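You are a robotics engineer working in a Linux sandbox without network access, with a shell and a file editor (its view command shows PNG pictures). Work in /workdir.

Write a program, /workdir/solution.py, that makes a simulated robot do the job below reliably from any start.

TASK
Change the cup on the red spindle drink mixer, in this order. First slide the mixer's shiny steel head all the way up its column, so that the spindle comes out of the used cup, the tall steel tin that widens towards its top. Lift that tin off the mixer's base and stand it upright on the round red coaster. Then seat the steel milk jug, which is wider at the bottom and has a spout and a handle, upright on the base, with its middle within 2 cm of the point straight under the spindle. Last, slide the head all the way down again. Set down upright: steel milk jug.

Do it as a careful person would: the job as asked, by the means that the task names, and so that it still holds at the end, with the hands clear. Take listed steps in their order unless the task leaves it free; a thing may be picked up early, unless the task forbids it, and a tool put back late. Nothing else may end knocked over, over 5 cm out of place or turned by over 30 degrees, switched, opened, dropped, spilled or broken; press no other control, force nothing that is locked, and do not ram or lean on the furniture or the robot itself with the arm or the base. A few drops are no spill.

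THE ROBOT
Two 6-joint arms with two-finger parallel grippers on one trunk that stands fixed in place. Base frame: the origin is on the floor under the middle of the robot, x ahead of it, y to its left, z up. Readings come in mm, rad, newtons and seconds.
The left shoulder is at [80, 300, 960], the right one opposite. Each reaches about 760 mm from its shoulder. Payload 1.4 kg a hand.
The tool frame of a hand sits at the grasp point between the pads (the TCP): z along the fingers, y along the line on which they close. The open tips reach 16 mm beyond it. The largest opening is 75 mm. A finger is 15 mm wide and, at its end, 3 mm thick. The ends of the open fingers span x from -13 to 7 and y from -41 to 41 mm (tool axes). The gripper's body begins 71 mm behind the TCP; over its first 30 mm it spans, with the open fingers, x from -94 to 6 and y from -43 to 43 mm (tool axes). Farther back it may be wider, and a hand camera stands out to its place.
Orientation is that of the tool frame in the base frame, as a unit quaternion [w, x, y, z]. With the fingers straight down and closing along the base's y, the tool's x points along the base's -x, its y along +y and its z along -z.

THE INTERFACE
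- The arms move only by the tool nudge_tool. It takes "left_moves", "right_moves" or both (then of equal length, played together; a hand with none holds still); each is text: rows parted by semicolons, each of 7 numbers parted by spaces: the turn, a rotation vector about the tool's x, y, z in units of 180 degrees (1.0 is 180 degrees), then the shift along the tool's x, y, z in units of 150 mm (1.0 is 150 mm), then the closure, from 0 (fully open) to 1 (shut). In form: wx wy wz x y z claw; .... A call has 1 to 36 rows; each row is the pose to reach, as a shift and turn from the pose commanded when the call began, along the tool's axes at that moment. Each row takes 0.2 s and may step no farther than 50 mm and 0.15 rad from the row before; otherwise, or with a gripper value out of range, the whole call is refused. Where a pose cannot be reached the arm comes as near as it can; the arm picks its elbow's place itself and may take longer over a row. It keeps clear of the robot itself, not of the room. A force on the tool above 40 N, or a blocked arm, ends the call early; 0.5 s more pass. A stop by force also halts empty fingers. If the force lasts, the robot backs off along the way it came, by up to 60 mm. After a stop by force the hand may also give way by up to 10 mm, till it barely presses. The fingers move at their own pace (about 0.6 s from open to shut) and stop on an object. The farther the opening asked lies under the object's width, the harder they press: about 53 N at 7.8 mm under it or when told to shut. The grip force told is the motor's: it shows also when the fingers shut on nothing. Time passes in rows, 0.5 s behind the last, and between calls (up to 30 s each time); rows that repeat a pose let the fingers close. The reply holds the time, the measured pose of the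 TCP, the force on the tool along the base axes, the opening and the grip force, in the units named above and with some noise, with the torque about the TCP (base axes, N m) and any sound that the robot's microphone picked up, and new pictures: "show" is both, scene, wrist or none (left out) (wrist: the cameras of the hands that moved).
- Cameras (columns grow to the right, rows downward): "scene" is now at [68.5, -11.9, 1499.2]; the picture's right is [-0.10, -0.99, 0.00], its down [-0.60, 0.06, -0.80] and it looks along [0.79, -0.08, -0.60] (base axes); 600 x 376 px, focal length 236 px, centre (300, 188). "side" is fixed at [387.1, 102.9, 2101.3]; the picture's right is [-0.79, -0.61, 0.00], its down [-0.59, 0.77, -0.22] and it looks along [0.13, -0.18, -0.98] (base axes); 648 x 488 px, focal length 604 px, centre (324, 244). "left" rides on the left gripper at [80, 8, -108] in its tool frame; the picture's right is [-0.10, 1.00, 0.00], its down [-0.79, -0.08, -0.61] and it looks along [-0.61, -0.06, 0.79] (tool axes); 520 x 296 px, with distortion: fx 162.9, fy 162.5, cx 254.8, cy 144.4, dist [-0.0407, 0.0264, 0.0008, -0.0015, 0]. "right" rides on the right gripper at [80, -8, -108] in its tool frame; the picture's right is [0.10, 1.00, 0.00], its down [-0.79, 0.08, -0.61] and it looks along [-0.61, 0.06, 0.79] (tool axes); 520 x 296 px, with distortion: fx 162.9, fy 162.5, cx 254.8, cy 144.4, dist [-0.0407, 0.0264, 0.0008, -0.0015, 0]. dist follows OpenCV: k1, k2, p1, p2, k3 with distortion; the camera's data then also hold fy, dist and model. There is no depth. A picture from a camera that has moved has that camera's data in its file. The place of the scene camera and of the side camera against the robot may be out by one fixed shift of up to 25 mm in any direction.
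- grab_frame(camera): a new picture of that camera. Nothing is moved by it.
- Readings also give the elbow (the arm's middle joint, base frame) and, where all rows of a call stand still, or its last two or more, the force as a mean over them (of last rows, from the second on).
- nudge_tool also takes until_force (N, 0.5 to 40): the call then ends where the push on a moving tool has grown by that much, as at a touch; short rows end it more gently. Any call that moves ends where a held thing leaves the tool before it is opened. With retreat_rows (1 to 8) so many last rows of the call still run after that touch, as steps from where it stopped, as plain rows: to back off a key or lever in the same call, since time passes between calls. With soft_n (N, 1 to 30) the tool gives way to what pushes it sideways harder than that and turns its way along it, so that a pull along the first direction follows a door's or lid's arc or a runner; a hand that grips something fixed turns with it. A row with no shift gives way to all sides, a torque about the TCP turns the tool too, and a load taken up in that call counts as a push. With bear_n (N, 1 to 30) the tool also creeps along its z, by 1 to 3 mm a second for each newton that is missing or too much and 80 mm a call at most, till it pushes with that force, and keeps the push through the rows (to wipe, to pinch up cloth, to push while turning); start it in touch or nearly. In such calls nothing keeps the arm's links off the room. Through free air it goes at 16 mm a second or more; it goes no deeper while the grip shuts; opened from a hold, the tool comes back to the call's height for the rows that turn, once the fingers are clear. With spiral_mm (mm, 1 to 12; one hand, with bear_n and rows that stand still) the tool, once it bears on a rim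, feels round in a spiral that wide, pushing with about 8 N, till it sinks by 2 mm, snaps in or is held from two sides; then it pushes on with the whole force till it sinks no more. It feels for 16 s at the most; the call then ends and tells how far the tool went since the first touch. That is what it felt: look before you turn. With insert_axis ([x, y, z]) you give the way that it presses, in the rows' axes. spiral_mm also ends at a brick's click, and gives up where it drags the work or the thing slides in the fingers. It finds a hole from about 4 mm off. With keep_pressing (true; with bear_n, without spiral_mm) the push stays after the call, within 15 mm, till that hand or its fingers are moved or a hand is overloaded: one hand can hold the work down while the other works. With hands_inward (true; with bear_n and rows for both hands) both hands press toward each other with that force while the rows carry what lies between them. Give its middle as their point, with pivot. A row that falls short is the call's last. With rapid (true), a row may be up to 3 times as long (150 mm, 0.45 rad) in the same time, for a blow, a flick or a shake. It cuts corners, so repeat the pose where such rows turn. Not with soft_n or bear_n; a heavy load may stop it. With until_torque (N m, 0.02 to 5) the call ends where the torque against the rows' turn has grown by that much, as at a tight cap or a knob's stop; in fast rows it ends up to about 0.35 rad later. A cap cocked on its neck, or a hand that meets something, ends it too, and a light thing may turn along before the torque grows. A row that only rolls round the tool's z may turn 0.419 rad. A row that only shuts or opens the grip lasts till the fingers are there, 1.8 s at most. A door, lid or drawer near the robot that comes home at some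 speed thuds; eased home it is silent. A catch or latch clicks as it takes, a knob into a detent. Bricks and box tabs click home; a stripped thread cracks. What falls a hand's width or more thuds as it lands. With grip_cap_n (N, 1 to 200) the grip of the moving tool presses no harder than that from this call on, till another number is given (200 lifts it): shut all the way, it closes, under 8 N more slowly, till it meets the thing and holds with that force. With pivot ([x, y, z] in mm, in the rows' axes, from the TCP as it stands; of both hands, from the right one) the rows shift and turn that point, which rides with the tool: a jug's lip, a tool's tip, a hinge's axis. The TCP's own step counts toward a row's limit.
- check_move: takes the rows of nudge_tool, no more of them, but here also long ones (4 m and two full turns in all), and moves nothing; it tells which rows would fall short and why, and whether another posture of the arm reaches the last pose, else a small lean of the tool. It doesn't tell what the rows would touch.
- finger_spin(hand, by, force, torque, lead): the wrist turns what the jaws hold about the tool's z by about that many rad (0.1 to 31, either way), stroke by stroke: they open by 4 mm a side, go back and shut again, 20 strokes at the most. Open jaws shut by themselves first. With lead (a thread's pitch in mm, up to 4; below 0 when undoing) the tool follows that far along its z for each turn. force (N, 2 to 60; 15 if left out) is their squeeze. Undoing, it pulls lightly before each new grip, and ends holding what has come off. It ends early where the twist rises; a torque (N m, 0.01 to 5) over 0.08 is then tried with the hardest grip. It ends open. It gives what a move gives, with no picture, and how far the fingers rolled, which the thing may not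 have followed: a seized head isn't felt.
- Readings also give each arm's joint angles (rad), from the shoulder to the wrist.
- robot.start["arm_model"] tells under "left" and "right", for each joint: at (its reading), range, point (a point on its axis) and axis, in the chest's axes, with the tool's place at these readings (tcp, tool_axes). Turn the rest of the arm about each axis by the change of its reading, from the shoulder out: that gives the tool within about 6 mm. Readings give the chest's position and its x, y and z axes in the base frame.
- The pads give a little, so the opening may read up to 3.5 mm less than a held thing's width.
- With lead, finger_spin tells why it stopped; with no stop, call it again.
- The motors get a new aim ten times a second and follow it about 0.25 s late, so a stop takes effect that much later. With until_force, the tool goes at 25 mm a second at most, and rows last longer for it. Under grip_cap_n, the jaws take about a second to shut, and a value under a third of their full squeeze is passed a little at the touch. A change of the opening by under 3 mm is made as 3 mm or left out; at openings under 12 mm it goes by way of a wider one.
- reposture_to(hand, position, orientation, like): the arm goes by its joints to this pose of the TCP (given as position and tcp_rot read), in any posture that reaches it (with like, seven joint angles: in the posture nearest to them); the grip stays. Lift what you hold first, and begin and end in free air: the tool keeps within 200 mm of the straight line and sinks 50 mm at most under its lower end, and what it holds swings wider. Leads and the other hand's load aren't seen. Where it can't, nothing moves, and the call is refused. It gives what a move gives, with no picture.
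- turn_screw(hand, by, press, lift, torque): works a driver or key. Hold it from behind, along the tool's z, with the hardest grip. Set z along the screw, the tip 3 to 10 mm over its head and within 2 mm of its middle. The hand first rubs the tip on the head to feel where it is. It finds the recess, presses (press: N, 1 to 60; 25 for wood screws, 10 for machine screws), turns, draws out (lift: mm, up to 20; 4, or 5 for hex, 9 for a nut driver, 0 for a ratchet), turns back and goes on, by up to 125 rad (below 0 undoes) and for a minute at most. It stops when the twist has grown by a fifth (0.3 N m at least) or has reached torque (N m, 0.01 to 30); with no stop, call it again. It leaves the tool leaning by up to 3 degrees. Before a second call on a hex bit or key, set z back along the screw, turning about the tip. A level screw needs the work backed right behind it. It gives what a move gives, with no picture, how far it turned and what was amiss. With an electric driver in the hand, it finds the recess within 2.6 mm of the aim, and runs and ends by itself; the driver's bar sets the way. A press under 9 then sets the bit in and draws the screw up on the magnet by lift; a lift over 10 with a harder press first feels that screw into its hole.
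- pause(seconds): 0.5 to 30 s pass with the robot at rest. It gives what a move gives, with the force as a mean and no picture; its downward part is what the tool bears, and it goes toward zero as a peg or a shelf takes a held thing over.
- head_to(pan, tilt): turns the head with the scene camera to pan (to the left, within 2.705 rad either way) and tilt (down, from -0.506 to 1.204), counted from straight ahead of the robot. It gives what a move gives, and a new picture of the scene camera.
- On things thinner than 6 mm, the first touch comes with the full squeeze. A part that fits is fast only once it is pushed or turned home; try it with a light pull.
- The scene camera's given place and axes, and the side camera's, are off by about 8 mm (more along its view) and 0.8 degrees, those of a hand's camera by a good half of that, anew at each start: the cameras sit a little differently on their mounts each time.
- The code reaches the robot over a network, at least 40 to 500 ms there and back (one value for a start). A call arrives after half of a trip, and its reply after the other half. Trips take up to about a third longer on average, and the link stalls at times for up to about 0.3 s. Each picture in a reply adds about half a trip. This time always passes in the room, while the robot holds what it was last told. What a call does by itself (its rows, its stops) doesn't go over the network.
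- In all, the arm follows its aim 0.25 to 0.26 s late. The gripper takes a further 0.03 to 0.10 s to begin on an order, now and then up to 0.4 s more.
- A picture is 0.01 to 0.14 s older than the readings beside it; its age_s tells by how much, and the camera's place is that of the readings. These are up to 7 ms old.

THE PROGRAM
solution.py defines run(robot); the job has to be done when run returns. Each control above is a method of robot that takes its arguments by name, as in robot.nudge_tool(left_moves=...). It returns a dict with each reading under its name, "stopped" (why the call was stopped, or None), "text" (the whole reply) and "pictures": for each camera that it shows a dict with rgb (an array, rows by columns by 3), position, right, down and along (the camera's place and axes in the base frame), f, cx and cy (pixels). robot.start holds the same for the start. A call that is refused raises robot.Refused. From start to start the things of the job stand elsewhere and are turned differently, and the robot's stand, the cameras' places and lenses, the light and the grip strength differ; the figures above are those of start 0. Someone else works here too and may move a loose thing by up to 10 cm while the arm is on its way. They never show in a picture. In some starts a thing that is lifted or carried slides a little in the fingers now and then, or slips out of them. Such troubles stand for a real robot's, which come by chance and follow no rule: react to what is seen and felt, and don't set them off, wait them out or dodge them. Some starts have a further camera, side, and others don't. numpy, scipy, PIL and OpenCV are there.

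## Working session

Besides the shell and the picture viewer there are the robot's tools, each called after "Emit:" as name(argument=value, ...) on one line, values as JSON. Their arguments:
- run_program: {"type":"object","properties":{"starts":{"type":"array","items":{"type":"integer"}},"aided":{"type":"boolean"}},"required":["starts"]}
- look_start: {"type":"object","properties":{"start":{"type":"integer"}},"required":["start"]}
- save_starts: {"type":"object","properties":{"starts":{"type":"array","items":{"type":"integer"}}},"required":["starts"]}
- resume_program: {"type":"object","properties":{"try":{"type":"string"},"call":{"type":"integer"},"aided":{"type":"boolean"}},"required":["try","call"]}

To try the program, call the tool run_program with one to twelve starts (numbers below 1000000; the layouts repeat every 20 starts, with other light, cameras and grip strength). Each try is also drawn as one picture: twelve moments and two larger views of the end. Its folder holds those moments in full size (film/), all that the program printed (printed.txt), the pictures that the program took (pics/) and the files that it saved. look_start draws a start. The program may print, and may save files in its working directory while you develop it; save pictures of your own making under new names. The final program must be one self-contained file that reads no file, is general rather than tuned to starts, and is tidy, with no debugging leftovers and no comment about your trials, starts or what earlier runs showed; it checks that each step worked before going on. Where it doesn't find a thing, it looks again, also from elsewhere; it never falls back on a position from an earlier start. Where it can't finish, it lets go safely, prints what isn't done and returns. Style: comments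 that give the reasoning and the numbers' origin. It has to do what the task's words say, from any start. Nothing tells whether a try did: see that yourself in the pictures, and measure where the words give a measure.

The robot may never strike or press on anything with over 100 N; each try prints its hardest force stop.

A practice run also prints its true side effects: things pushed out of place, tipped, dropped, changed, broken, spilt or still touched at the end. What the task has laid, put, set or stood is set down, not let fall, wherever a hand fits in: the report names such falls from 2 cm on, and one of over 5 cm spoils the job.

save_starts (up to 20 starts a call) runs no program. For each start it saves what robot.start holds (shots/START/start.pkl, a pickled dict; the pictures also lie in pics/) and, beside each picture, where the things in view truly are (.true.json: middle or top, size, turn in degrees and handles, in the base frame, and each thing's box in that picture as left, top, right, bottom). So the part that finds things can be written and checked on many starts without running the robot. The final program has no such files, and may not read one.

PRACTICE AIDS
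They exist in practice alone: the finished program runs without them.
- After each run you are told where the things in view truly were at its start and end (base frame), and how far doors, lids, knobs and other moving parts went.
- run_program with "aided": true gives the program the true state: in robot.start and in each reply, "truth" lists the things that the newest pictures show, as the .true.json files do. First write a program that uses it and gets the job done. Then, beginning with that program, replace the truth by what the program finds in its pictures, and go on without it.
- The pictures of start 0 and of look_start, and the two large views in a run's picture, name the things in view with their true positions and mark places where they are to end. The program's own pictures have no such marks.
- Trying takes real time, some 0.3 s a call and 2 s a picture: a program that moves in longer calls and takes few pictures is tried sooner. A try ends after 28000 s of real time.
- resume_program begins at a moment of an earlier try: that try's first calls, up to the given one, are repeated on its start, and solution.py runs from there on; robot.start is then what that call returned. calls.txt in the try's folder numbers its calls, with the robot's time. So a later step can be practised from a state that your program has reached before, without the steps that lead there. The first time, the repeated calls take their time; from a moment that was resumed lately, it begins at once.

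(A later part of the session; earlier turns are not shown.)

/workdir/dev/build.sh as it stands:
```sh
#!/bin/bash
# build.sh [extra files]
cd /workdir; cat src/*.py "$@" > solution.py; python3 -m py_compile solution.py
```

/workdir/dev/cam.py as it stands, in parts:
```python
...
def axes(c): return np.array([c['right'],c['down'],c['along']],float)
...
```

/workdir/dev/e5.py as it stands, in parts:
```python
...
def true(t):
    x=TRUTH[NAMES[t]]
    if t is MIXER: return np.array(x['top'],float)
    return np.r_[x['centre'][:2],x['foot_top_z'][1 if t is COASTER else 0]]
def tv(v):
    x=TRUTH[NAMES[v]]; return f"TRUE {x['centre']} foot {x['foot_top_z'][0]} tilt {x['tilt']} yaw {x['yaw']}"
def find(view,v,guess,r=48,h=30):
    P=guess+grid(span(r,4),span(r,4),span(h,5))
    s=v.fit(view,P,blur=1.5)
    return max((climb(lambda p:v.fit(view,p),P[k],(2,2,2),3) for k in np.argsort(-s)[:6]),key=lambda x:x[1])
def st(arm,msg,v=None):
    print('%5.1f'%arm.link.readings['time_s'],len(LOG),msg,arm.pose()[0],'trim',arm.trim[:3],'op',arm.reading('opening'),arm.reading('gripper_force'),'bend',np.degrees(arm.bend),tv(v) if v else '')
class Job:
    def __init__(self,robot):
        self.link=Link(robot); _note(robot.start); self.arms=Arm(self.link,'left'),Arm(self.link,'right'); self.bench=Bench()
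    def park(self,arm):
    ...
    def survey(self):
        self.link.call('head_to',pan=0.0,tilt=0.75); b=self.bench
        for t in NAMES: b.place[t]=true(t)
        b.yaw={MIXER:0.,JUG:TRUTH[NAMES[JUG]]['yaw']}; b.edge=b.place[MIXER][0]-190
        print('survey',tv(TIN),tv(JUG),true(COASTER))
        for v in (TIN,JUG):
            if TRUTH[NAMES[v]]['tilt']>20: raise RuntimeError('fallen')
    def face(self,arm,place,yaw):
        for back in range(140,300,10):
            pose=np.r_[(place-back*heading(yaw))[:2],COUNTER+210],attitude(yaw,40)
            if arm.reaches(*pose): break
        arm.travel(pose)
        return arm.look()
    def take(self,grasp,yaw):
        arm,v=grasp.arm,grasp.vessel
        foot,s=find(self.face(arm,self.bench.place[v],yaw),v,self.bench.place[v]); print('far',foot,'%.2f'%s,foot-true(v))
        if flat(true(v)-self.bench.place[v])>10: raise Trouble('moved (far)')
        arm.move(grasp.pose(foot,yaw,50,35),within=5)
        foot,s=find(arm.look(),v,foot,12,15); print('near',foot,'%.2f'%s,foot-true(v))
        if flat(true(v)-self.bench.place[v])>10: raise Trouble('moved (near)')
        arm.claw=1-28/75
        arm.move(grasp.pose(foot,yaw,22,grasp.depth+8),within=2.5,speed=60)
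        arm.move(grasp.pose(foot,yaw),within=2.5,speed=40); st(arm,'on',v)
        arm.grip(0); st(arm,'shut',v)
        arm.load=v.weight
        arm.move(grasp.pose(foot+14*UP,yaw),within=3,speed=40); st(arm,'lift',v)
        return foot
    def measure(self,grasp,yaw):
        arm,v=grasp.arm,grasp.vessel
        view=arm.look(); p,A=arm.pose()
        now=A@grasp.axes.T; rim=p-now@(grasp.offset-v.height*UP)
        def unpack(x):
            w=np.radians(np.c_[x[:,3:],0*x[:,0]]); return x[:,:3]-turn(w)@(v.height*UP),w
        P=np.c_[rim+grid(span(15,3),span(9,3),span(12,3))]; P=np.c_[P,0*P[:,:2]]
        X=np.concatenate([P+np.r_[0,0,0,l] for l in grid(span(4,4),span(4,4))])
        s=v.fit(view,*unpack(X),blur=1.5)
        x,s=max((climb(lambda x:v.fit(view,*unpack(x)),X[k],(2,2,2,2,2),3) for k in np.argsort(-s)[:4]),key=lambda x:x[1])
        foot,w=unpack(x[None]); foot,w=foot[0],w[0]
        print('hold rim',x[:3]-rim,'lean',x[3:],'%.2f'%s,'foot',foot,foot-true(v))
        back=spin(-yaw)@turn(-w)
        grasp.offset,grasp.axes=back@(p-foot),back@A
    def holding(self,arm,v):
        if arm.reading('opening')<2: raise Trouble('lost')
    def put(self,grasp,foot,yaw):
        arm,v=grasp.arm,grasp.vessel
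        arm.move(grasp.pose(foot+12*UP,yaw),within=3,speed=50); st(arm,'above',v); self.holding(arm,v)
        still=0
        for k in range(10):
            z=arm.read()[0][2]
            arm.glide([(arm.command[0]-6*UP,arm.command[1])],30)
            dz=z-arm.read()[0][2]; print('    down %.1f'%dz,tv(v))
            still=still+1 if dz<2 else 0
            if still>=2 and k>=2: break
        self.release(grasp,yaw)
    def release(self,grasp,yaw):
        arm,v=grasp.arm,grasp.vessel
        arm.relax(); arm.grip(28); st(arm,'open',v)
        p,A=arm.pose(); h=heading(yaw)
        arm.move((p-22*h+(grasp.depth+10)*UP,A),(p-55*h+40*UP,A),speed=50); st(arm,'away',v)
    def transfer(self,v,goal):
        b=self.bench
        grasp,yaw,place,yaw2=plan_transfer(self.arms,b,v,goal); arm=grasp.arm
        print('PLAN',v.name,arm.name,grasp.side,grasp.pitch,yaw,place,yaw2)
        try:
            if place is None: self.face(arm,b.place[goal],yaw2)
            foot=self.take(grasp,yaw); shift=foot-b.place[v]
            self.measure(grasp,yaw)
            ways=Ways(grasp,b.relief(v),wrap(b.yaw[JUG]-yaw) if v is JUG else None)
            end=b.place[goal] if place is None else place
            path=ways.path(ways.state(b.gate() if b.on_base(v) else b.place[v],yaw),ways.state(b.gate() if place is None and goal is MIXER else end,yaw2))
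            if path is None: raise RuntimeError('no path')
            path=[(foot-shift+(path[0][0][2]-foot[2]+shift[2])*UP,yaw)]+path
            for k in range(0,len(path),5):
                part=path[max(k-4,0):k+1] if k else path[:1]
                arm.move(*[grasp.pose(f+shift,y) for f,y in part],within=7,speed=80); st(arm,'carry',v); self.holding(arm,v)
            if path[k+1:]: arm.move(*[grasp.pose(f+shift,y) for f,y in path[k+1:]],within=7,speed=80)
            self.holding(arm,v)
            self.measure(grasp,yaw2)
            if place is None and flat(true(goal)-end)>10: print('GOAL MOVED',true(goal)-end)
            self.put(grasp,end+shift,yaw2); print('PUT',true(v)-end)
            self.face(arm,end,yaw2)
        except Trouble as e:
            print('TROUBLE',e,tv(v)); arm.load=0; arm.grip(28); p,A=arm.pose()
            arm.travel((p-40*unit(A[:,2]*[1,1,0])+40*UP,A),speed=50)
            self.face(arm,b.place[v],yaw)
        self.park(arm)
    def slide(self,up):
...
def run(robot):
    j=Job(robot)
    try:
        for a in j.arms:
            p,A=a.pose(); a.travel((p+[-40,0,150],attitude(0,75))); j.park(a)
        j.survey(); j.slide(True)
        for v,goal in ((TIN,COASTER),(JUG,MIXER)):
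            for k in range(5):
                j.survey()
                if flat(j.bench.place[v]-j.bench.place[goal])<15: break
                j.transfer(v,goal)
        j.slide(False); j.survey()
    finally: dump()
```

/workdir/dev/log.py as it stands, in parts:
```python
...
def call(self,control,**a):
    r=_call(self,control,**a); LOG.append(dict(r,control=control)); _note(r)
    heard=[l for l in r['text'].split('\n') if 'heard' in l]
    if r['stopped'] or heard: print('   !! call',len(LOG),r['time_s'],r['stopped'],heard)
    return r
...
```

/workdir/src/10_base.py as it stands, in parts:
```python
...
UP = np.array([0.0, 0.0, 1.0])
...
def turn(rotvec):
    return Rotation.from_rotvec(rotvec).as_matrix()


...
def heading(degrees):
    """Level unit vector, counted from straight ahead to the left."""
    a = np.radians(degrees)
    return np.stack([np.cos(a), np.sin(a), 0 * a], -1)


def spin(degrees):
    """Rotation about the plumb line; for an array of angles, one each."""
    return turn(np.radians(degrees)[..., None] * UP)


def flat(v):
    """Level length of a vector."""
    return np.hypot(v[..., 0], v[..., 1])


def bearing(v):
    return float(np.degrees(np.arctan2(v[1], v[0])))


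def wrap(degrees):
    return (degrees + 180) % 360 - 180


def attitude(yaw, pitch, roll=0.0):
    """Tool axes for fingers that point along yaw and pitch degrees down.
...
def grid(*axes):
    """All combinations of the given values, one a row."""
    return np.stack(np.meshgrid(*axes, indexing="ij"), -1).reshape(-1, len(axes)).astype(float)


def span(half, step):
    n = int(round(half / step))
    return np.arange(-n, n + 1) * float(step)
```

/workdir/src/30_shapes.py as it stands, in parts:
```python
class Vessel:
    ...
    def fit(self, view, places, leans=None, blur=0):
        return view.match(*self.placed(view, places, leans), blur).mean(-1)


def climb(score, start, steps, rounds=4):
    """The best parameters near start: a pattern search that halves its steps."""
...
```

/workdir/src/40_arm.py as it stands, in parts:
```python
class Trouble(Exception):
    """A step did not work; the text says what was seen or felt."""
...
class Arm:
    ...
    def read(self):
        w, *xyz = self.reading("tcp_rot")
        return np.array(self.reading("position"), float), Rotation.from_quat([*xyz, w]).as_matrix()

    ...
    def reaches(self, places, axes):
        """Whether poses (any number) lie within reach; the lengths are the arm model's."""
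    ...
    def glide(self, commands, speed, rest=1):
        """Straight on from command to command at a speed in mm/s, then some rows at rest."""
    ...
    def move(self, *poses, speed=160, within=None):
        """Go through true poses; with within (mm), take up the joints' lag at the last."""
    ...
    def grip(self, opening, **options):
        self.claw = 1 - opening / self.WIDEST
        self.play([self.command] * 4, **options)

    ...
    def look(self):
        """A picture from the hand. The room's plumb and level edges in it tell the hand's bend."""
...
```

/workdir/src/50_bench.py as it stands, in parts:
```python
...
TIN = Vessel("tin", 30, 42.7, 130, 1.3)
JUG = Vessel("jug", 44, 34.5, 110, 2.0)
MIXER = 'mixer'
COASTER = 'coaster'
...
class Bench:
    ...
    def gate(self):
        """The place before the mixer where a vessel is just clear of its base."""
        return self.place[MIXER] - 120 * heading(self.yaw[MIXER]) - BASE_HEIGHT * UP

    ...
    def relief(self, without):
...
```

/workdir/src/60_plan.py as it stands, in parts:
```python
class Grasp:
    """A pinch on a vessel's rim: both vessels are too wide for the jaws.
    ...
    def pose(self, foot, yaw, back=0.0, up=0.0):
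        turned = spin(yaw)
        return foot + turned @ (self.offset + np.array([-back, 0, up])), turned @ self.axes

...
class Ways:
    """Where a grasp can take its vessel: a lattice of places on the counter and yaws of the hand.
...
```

View /workdir/dev/a.png

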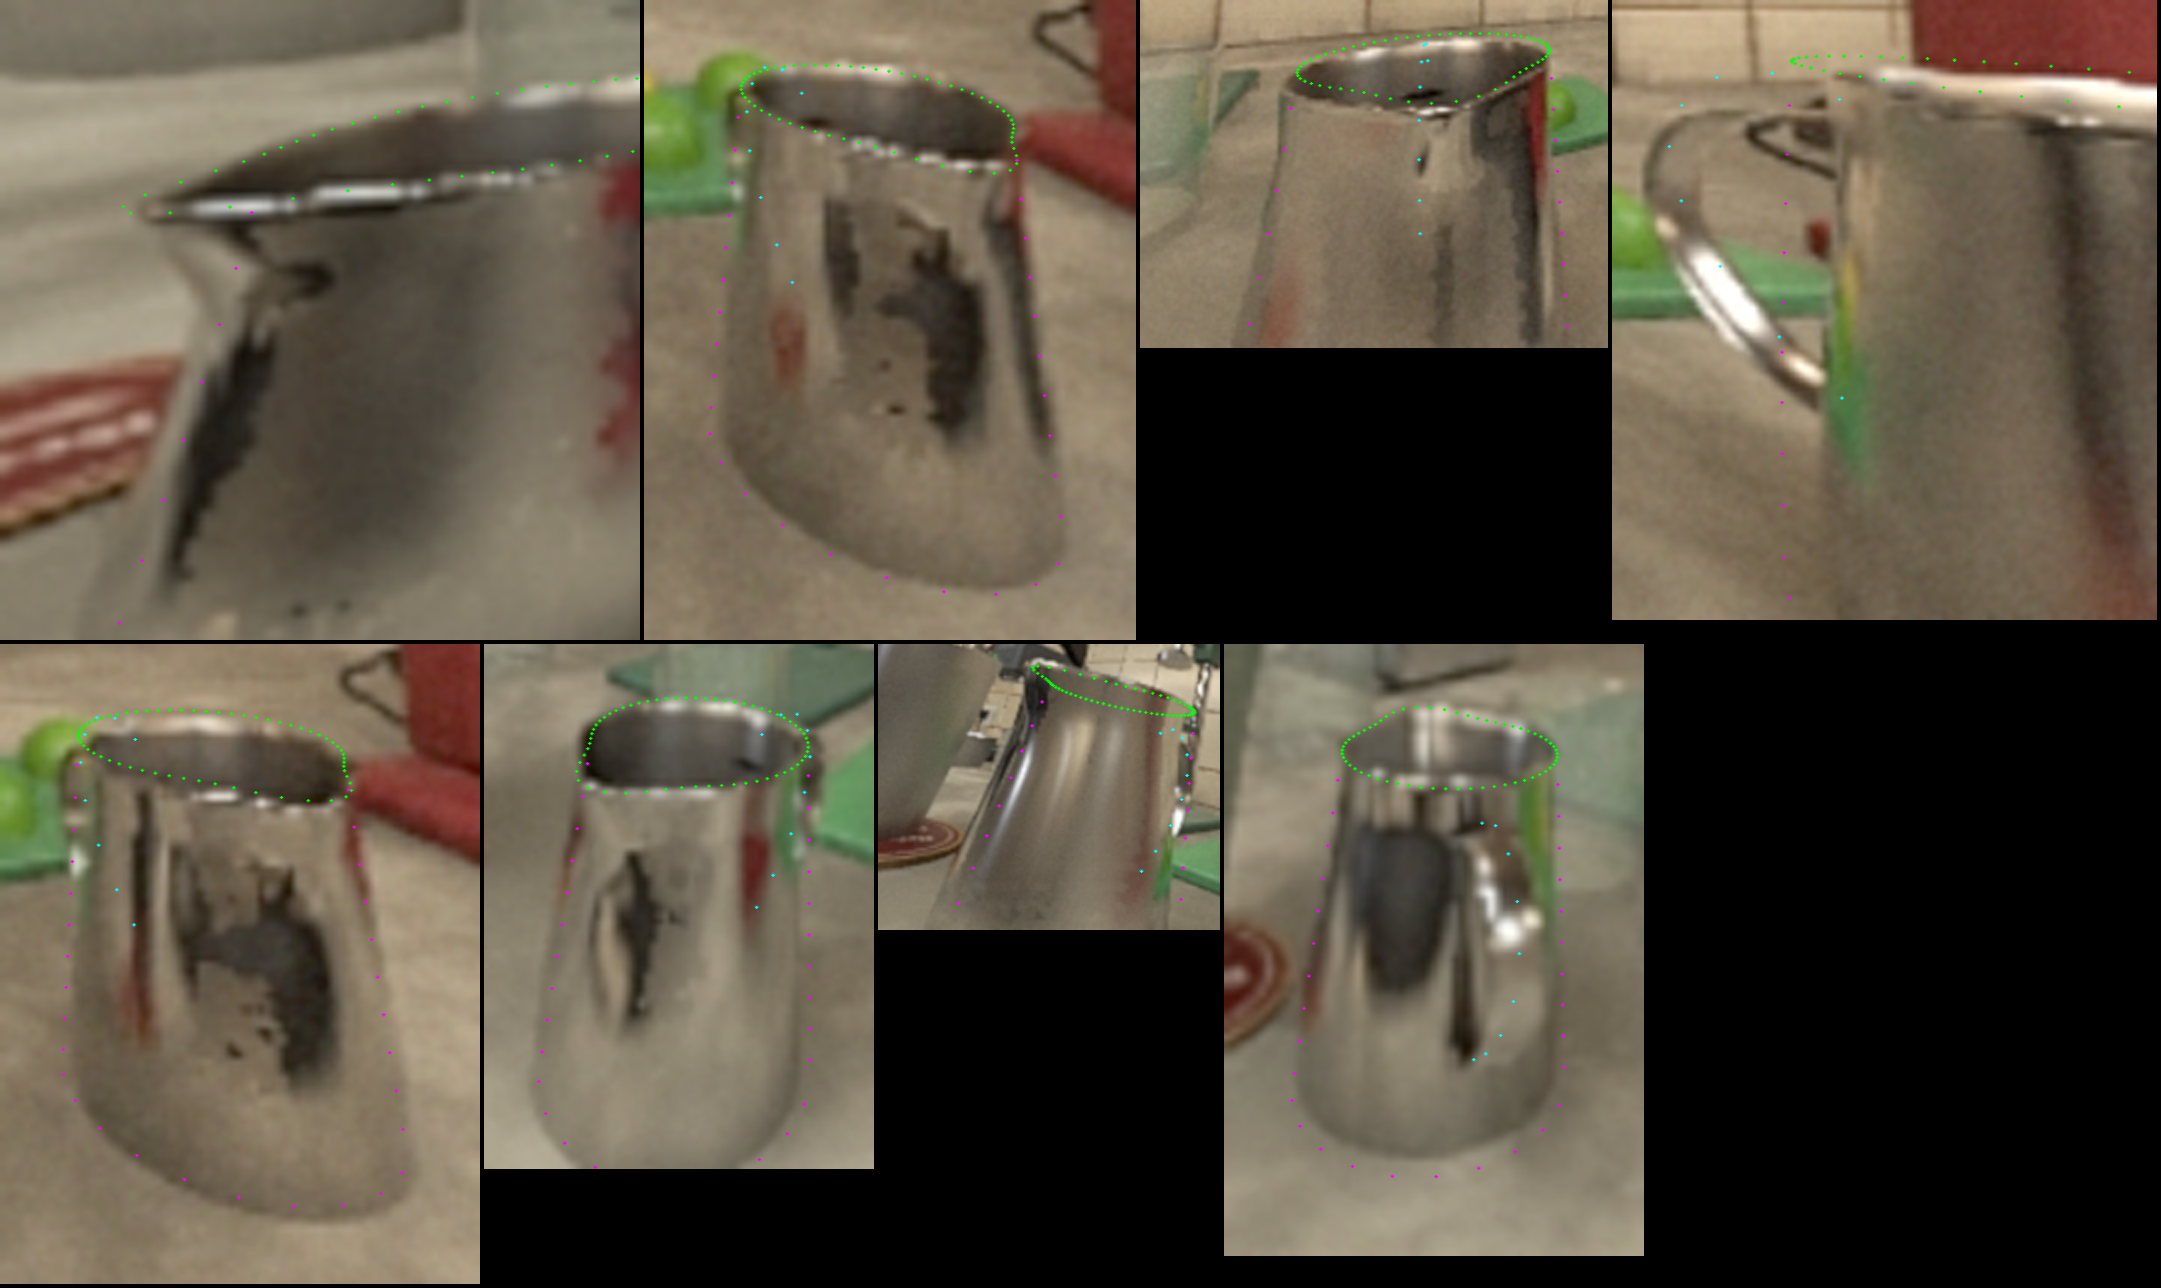

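```bash
cd /workdir
python3 - <<'E'
s=open('/workdir/dev/e5.py').read()
s=s.replace('''    return np.r_[x['centre'][:2],x['foot_top_z'][1 if t is COASTER else 0]]
''','''    p=np.r_[x['centre'][:2],x['foot_top_z'][1 if t is COASTER else 0]]
    return p-16*heading(x['yaw']) if t is JUG else p
''')
a=s.index("    def take("); b=s.index("    def holding(")
s=s[:a]+'''    def take(self,grasp,yaw):
        arm,v=grasp.arm,grasp.vessel
        foot,s=find(self.face(arm,self.bench.place[v],yaw),v,self.bench.place[v]); print('far',foot,'%.2f'%s,foot-true(v))
        if flat(true(v)-self.bench.place[v])>10: raise Trouble('moved (far)')
        if v is JUG:
            foot=true(v)+self.shift[arm]
            p,A=grasp.pose(foot,yaw,90,75); A=attitude(yaw,35)
            if arm.reaches(p,A): arm.move((p,A)); arm.look()
        arm.move(grasp.pose(foot,yaw,50,35),within=5)
        f,s=find(arm.look(),v,foot,12,15); print('near',f,'%.2f'%s,f-true(v))
        if v is TIN: foot=f; self.shift[arm]=f-true(v)
        if flat(true(v)-self.bench.place[v])>10: raise Trouble('moved (near)')
        arm.claw=1-28/75
        arm.move(grasp.pose(foot,yaw,22,grasp.depth+8),within=2.5,speed=60)
        arm.move(grasp.pose(foot,yaw),within=2.5,speed=40); st(arm,'on',v)
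        arm.grip(0); st(arm,'shut',v); self.holding(arm,v)
        arm.load=v.weight
        arm.move(grasp.pose(foot+14*UP,yaw),within=3,speed=40); st(arm,'lift',v)
        return foot
    def measure(self,grasp,yaw):
        arm,v=grasp.arm,grasp.vessel
        view=arm.look(); p,A=arm.pose()
        now=A@grasp.axes.T; rim=p-now@(grasp.offset-v.height*UP)
        def unpack(x):
            w=Rotation.from_matrix(now@turn(np.radians(np.c_[x[:,3:],0*x[:,0]]))@spin(-bearing(now[:,0]))).as_rotvec()
            return rim+x[:,:3]@now.T-turn(w)@(v.height*UP),w
        def score(x,blur=0): return v.fit(view,*unpack(x),blur=blur)-0.004*((x/[9,2.5,5,2,5])**2).sum(1)
        X=grid(span(15,3),span(4,2),span(9,3),span(2,2),span(9,3))
        s=score(X,1.5)
        x,s=max((climb(score,X[k],(2,1,2,1,2),3) for k in np.argsort(-s)[:4]),key=lambda x:x[1])
        foot,w=unpack(x[None]); foot,w=foot[0],w[0]
        print('hold',x,'lean',np.degrees(w),'%.2f'%s,'foot',foot,foot-true(v)-self.shift[arm],tv(v))
        if v is JUG: foot=true(v)+self.shift[arm]; w=0*w
        grasp.offset=now.T@(p-foot); grasp.lean=now.T@w
'''+s[b:]
a=s.index("    def put("); b=s.index("    def release(")
s=s[:a]+'''    def put(self,grasp,foot,yaw):
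        arm,v=grasp.arm,grasp.vessel
        for f in (1,0.5,0):
            back=turn(-f*grasp.lean*[1,1,0]); p,A=foot+spin(yaw)@back@grasp.offset,spin(yaw)@back@grasp.axes
            if arm.reaches(p+25*UP,A): break
        arm.move((p+14*UP,A),within=3,speed=50); st(arm,'above',v); self.holding(arm,v)
        still=0
        for k in range(14):
            z=arm.read()[0][2]
            arm.glide([(arm.command[0]-5*UP,arm.command[1])],30)
            dz=z-arm.read()[0][2]; h=arm.pose()[0][2]-p[2]; print('    down %.1f h %.1f'%(dz,h),tv(v))
            still=still+1 if dz<1.5 else 0
            if still>=(1 if h<5 else 2 if h<10 else 4): break
        self.release(grasp,yaw)
'''+s[b:]
s=s.replace("self.bench=Bench()","self.bench=Bench(); self.shift={a:np.zeros(3) for a in self.arms}")
s=s.replace('''            path=ways.path(''','''            ways0=Ways(Grasp(arm,v,grasp.side,grasp.pitch),b.relief(v),wrap(b.yaw[JUG]-yaw) if v is JUG else None); ways=ways0
            path=ways.path(''').replace("            ways=Ways(grasp,b.relief(v),wrap(b.yaw[JUG]-yaw) if v is JUG else None)\n","")
s=s.replace("        j.survey(); j.slide(True)","        j.link.call('head_to',pan=0.3,tilt=0.8); j.link.call('head_to',pan=-0.3,tilt=0.6); j.survey(); j.slide(True)")
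s=s.replace("            self.measure(grasp,yaw2)\n","            if place is None and goal is MIXER: arm.move(grasp.pose(b.gate()+shift+35*UP,yaw2),within=4)\n            self.measure(grasp,yaw2)\n")
s=s.replace("            self.put(grasp,end+shift,yaw2)","            if goal is MIXER and place is None: end=end-8*heading(b.yaw[JUG]-yaw+yaw2)\n            self.put(grasp,end+shift,yaw2)")
s=s.replace("<15: break","<19: break")
open('/workdir/dev/e5.py','w').write(s)
E
dev/build.sh dev/log.py dev/e5.py
```

```text
(no output)
```

Emit:
run_program(starts=[20,21,22,23,24,25,26,28,30,31,34,36], aided=true)

```text
start 20: the program crashed; ended at 208 s after 130 calls; force stops 0; side effects: mixing tin tipped; mixing tin was dropped, not set down; mixing tin was let fall 5 cm into its place; picture: runs/012_start20/film.png
truly, at the start (base frame, mm): mixer head middle [684.0, -140.0, 1215.0], slid to -0.0 (shut 0.0, open 120.0); mixing tin middle [670.0, -140.0, 985.0], turned 0.0 degrees; cork coaster middle [617.0, 191.0, 902.0], turned 111.0 degrees; steel milk jug middle [534.0, 72.0, 955.0], turned 0.0 degrees; drink mixer base top [670.0, -140.0, 920.0], turned -90.0 degrees; mixer spindle middle [670.0, -140.0, 1038.0], turned to 0.0 degrees (shut 0.0, open 360.0); rocks glass middle [780.0, 260.0, 943.0], turned 0.0 degrees; garnish drawer middle [692.0, 74.0, 751.0], slid to 0.0 (shut 0.0, open 400.0); drink mixer middle [705.0, -140.0, 1116.0], turned -90.0 degrees; lime half middle [795.0, 125.0, 926.0], turned 0.0 degrees; rocks glass middle [800.0, 480.0, 943.0], turned 0.0 degrees
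truly, at the end (base frame, mm): mixer head middle [684.0, -140.0, 1335.0], slid to 119.8 (shut 0.0, open 120.0); mixing tin middle [538.0, 152.0, 936.0], turned -147.0 degrees; cork coaster middle [617.0, 191.0, 902.0], turned 111.0 degrees; steel milk jug middle [534.0, 68.0, 955.0], turned -4.0 degrees; drink mixer base top [670.0, -140.0, 920.0], turned -90.0 degrees; mixer spindle middle [670.0, -140.0, 1158.0], turned to 0.0 degrees (shut 0.0, open 360.0)
truly, parts that move: mixer head slides from 0 (shut) to 120 (open) mm: -0 at the start, -0 to 120 on the way, 119.8 at the end; mixer spindle turns from 0 (shut) to 360 (open) degrees: 0 at the start, 0 to 0 on the way, 0 at the end; garnish drawer slides from 0 (shut) to 400 (open) mm: 0 at the start, 0 to 0 on the way, 0 at the end; mixer speed knob turns from 0 (shut) to 120 (open) degrees: 0 at the start, 0 to 0 on the way, 0 at the end; press ram slides from 0 (shut) to 75 (open) mm: -0 at the start, -0 to -0 on the way, -0 at the end
[ 583.3    0.  1078.8] trim [-0.2  0.5  9.6] op 2.2 53.2 bend [ 2.7  0.5 -0.6] TRUE [570.0, -42.0, 1003.0] foot 935.0 tilt 4 yaw 169.0
165.0 95 carry [ 672.3   68.4 1105.7] trim [ 1.4  0.3 -2.8] op 2.2 52.6 bend [ 2.7  0.5 -0.6] TRUE [650.0, 28.0, 1038.0] foot 971.0 tilt 3 yaw 150.0
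170.9 100 carry [ 693.6  111.4 1057.9] trim [  6.4  35.  -35. ] op 2.2 53.1 bend [ 2.7  0.5 -0.6] TRUE [670.0, 76.0, 992.0] foot 925.0 tilt 2 yaw 140.0
177.8 105 carry [ 650.4  194.2 1068.9] trim [ 11.8  35.  -35. ] op 2.2 53.0 bend [ 2.7  0.5 -0.6] TRUE [637.0, 154.0, 1002.0] foot 935.0 tilt 2 yaw 160.0
hold [ 5.5  1.2 -1.   0.2  2.5] lean [-0.   1.4 -0. ] 0.31 foot [625.5 168.  936. ] [-0.5 -0.5  1.5] TRUE [620.0, 168.0, 991.0] foot 924.0 tilt 3 yaw 170.0
189.3 116 above [ 626.9  204.1 1060.7] trim [ 11.2  35.  -35. ] op 2.2 52.6 bend [ 2.1 -0.2 -0.2] TRUE [616.0, 163.0, 987.0] foot 920.0 tilt 3 yaw 170.0
    down -0.9 h 17.4 TRUE [618.0, 163.0, 989.0] foot 921.0 tilt 2 yaw 170.0
    down 2.5 h 14.8 TRUE [618.0, 163.0, 986.0] foot 919.0 tilt 2 yaw 170.0
    down 3.9 h 11.0 TRUE [618.0, 163.0, 982.0] foot 915.0 tilt 2 yaw 170.0
    down 3.9 h 7.1 TRUE [617.0, 163.0, 978.0] foot 912.0 tilt 2 yaw 170.0
    down 3.0 h 4.1 TRUE [617.0, 163.0, 975.0] foot 909.0 tilt 2 yaw 170.0
    down 4.1 h -0.0 TRUE [617.0, 163.0, 972.0] foot 905.0 tilt 1 yaw 170.0
    down 1.3 h -1.3 TRUE [619.0, 163.0, 971.0] foot 904.0 tilt 1 yaw 170.0
   !! MOVED 125 199.2 mixing tin [-66.  47. -61.] yaw -152.0 tilt 84 L [614.2, 139.2, 1074.7] R [321.0, -386.2, 1120.2]
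199.2 125 open [ 615.7  141.8 1076.7] trim [0. 0. 0.] op 28.3 0.1 bend [ 2.1 -0.2 -0.2] TRUE [537.0, 151.0, 936.0] foot 877.0 tilt 84 yaw -152.0
202.6 126 away [ 559.    83.8 1166.6] trim [0. 0. 0.] op 28.3 0.1 bend [ 2.1 -0.2 -0.2] TRUE [538.0, 152.0, 936.0] foot 875.0 tilt 85 yaw -147.0
PUT [-79. -39. -30.]
survey TRUE [538.0, 152.0, 936.0] foot 875.0 tilt 85 yaw -147.0 TRUE [534.0, 68.0, 955.0] foot 900.0 tilt 0 yaw -4.0 [617. 191. 905.]
Traceback (most recent call last):
  File "solution.py", line 852, in run
    j.survey()
    ~~~~~~~~^^
  File "solution.py", line 726, in survey
    if TRUTH[NAMES[v]]['tilt']>20: raise RuntimeError('fallen')
                                   ^^^^^^^^^^^^^^^^^^^^^^^^^^^^
RuntimeError: fallen

start 21: the program ran to its end; ended at 324 s after 167 calls; force stops 0; side effects: none; picture: runs/012_start21/film.png
truly, at the start (base frame, mm): mixer head middle [684.0, -190.0, 1215.0], slid to -0.0 (shut 0.0, open 120.0); mixing tin middle [670.0, -190.0, 985.0], turned 0.0 degrees; cork coaster middle [673.0, 238.0, 902.0], turned -86.0 degrees; steel milk jug middle [531.0, 51.0, 955.0], turned 0.0 degrees; drink mixer base top [670.0, -190.0, 920.0], turned -90.0 degrees; mixer spindle middle [670.0, -190.0, 1038.0], turned to 0.0 degrees (shut 0.0, open 360.0); drink mixer middle [705.0, -190.0, 1116.0], turned -90.0 degrees; rocks glass middle [780.0, 210.0, 943.0], turned 0.0 degrees; garnish drawer middle [692.0, 24.0, 751.0], slid to 0.0 (shut 0.0, open 400.0); rocks glass middle [800.0, 430.0, 943.0], turned 0.0 degrees
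truly, at the end (base frame, mm): mixer head middle [684.0, -190.0, 1215.0], slid to -0.0 (shut 0.0, open 120.0); mixing tin middle [681.0, 237.0, 970.0], turned 99.0 degrees; cork coaster middle [673.0, 238.0, 902.0], turned -86.0 degrees; steel milk jug middle [680.0, -196.0, 975.0], turned -55.0 degrees; drink mixer base top [670.0, -190.0, 920.0], turned -90.0 degrees; mixer spindle middle [670.0, -190.0, 1038.0], turned to 0.0 degrees (shut 0.0, open 360.0)
truly, parts that move: mixer head slides from 0 (shut) to 120 (open) mm: -0 at the start, -0 to 120 on the way, -0 at the end; mixer spindle turns from 0 (shut) to 360 (open) degrees: 0 at the start, 0 to 0 on the way, 0 at the end; garnish drawer slides from 0 (shut) to 400 (open) mm: 0 at the start, 0 to 0 on the way, 0 at the end; mixer speed knob turns from 0 (shut) to 120 (open) degrees: 0 at the start, 0 to 0 on the way, 0 at the end; press ram slides from 0 (shut) to 75 (open) mm: -0 at the start, -0 to -0 on the way, -0 at the end; ice crusher crank turns from 0 (shut) to 360 (open) degrees: -0 at the start, -0 to -0 on the way, -0 at the end
0.2 2.7] op 5.1 56.3 bend [-2.9 -0.2 -0.1] TRUE [541.0, 56.0, 956.0] foot 900.0 tilt 1 yaw -14.0
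hold [  7.5  -0.5  -6.5   0.5 -11. ] lean [ 5.9 -9.4  0. ] 0.27 foot [547.5  60.  905.8] [14.5  7.6  7.3] TRUE [541.0, 56.0, 956.0] foot 900.0 tilt 1 yaw -14.0
226.7 120 carry [ 537.1   16.2 1026.2] trim [0.9 0.2 2.7] op 5.1 56.3 bend [-2.9 -0.3  0.3] TRUE [534.0, 49.0, 968.0] foot 912.0 tilt 1 yaw -14.0
230.0 122 carry [ 528.5  -52.  1028.2] trim [-0.8 -0.7  6.7] op 5.1 56.0 bend [-2.9 -0.3  0.3] TRUE [527.0, -18.0, 973.0] foot 915.0 tilt 2 yaw -14.0
232.0 123 carry [ 529.7 -127.1 1029.9] trim [-0.8 -0.7  6.7] op 5.1 56.3 bend [-2.9 -0.3  0.3] TRUE [531.0, -93.0, 978.0] foot 920.0 tilt 2 yaw -15.0
237.9 125 carry [ 521.  -202.6 1045.9] trim [ 2.2  0.6 -1.4] op 4.8 55.5 bend [-2.9 -0.3  0.3] TRUE [531.0, -180.0, 987.0] foot 931.0 tilt 1 yaw -54.0
hold [ 6.5  3.5  4.   1.8 -8. ] lean [ 0.2 -7.   0. ] 0.30 foot [ 576.3 -194.1  930.7] [18.   5.3  2.2] TRUE [560.0, -205.0, 986.0] foot 930.0 tilt 1 yaw -55.0
249.1 132 above [ 655.  -220.6 1043.5] trim [ 2.2 -1.6 -3. ] op 4.8 56.2 bend [-2.1  0.7  0.3] TRUE [671.0, -197.0, 989.0] foot 931.0 tilt 2 yaw -55.0
    down -1.1 h 13.3 TRUE [673.0, -197.0, 990.0] foot 932.0 tilt 3 yaw -55.0
    down 7.1 h 6.2 TRUE [672.0, -197.0, 983.0] foot 925.0 tilt 2 yaw -55.0
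    down 3.3 h 2.9 TRUE [672.0, -197.0, 980.0] foot 921.0 tilt 3 yaw -55.0
    down 2.3 h 0.6 TRUE [674.0, -197.0, 978.0] foot 919.0 tilt 3 yaw -55.0
    down 0.0 h 0.6 TRUE [677.0, -196.0, 978.0] foot 919.0 tilt 4 yaw -55.0
258.2 139 open [ 659.  -218.8 1031.6] trim [0. 0. 0.] op 27.9 0.1 bend [-2.1  0.7  0.3] TRUE [680.0, -197.0, 975.0] foot 920.0 tilt 0 yaw -55.0
260.8 140 away [ 609.7 -208.5 1069.2] trim [0. 0. 0.] op 27.9 0.1 bend [-2.1  0.7  0.3] TRUE [680.0, -197.0, 975.0] foot 920.0 tilt 0 yaw -55.0
PUT [7. 1. 0.]
survey TRUE [681.0, 237.0, 970.0] foot 905.0 tilt 0 yaw 99.0 TRUE [680.0, -197.0, 975.0] foot 920.0 tilt 0 yaw -55.0 [673. 238. 905.]
283.8 154 bar [ 601.9 -194.8 1342.7] trim [ 3.4 -1.3 -5.3] op 44.9 0.2 bend [-1.7 -0.2 -1.2] 
285.8 155 bar shut [ 603.2 -194.9 1335.9] trim [ 3.4 -1.3 -5.3] op 9.9 56.1 bend [-1.7 -0.2 -1.2] 
   slid F -6 -58.0 60.7 [705.0, -190.0, 1116.0] 0
   !! call 158 301.4 None ['heard: thud']
   slid F -6 -118.5 -0.0 [705.0, -190.0, 1116.0] 0
   slid F -6 -119.4 -0.0 [705.0, -190.0, 1116.0] 0
survey TRUE [681.0, 237.0, 970.0] foot 905.0 tilt 0 yaw 99.0 TRUE [680.0, -196.0, 975.0] foot 920.0 tilt 0 yaw -55.0 [673. 238. 905.]

start 22: the program ran to its end; ended at 283 s after 134 calls; force stops 0; side effects: none; picture: runs/012_start22/film.png
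truly, at the start (base frame, mm): mixer head middle [634.0, -190.0, 1215.0], slid to -0.0 (shut 0.0, open 120.0); mixing tin middle [620.0, -190.0, 985.0], turned 0.0 degrees; cork coaster middle [493.0, 143.0, 902.0], turned 9.0 degrees; steel milk jug middle [551.0, 13.0, 955.0], turned 0.0 degrees; drink mixer base top [620.0, -190.0, 920.0], turned -90.0 degrees; mixer spindle middle [620.0, -190.0, 1038.0], turned to 0.0 degrees (shut 0.0, open 360.0); drink mixer middle [655.0, -190.0, 1116.0], turned -90.0 degrees; rocks glass middle [730.0, 210.0, 943.0], turned 0.0 degrees
truly, at the end (base frame, mm): mixer head middle [634.0, -190.0, 1215.0], slid to -0.0 (shut 0.0, open 120.0); mixing tin middle [497.0, 147.0, 970.0], turned 12.0 degrees; cork coaster middle [493.0, 143.0, 902.0], turned 9.0 degrees; steel milk jug middle [627.0, -201.0, 975.0], turned -68.0 degrees; drink mixer base top [620.0, -190.0, 920.0], turned -90.0 degrees; mixer spindle middle [620.0, -190.0, 1038.0], turned to -0.0 degrees (shut 0.0, open 360.0); drink mixer middle [655.0, -190.0, 1116.0], turned -90.0 degrees; mixer speed knob middle [710.0, -245.0, 933.0], turned to 0.0 degrees (shut 0.0, open 120.0)
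truly, parts that move: mixer head slides from 0 (shut) to 120 (open) mm: -0 at the start, -0 to 120 on the way, -0 at the end; mixer spindle turns from 0 (shut) to 360 (open) degrees: 0 at the start, 0 to 0 on the way, -0 at the end; garnish drawer slides from 0 (shut) to 400 (open) mm: 0 at the start, 0 to 0 on the way, 0 at the end; mixer speed knob turns from 0 (shut) to 120 (open) degrees: 0 at the start, 0 to 0 on the way, 0 at the end; press ram slides from 0 (shut) to 75 (open) mm: -0 at the start, -0 to -0 on the way, -0 at the end
 21.0, 964.0] foot 896.0 tilt 12 yaw -23.0
182.4 87 carry [ 529.   -22.1 1039.8] trim [0.7 0.7 2.7] op 5.5 51.3 bend [-2.8  4.4  0.9] TRUE [553.0, 11.0, 985.0] foot 915.0 tilt 12 yaw -22.0
185.5 88 carry [ 482.3  -81.6 1038.5] trim [0.7 0.7 2.7] op 5.5 51.1 bend [-2.8  4.4  0.9] TRUE [510.0, -54.0, 981.0] foot 913.0 tilt 11 yaw -32.0
188.8 89 carry [ 436.6 -151.8 1038.7] trim [0.7 0.7 2.7] op 5.5 51.0 bend [-2.8  4.4  0.9] TRUE [466.0, -129.0, 976.0] foot 910.0 tilt 10 yaw -52.0
191.9 90 carry [ 458.7 -225.5 1060.7] trim [0.7 0.7 2.7] op 5.5 51.2 bend [-2.8  4.4  0.9] TRUE [492.0, -205.0, 1000.0] foot 933.0 tilt 10 yaw -62.0
hold [  1.5   4.5  12.    0.  -10. ] lean [-0.8 -8.6 -0.1] 0.31 foot [ 505.2 -186.5  949.9] [22.2  1.4 11.9] TRUE [501.0, -201.0, 1000.0] foot 933.0 tilt 11 yaw -62.0
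202.3 96 above [ 581.  -214.3 1057.9] trim [ 2.2 -1.4 -2.9] op 5.5 51.2 bend [-1.5  5.   0.9] TRUE [621.0, -198.0, 1004.0] foot 934.0 tilt 12 yaw -62.0
    down 1.1 h 13.7 TRUE [621.0, -198.0, 1003.0] foot 933.0 tilt 12 yaw -62.0
    down 7.1 h 6.7 TRUE [620.0, -198.0, 995.0] foot 926.0 tilt 12 yaw -62.0
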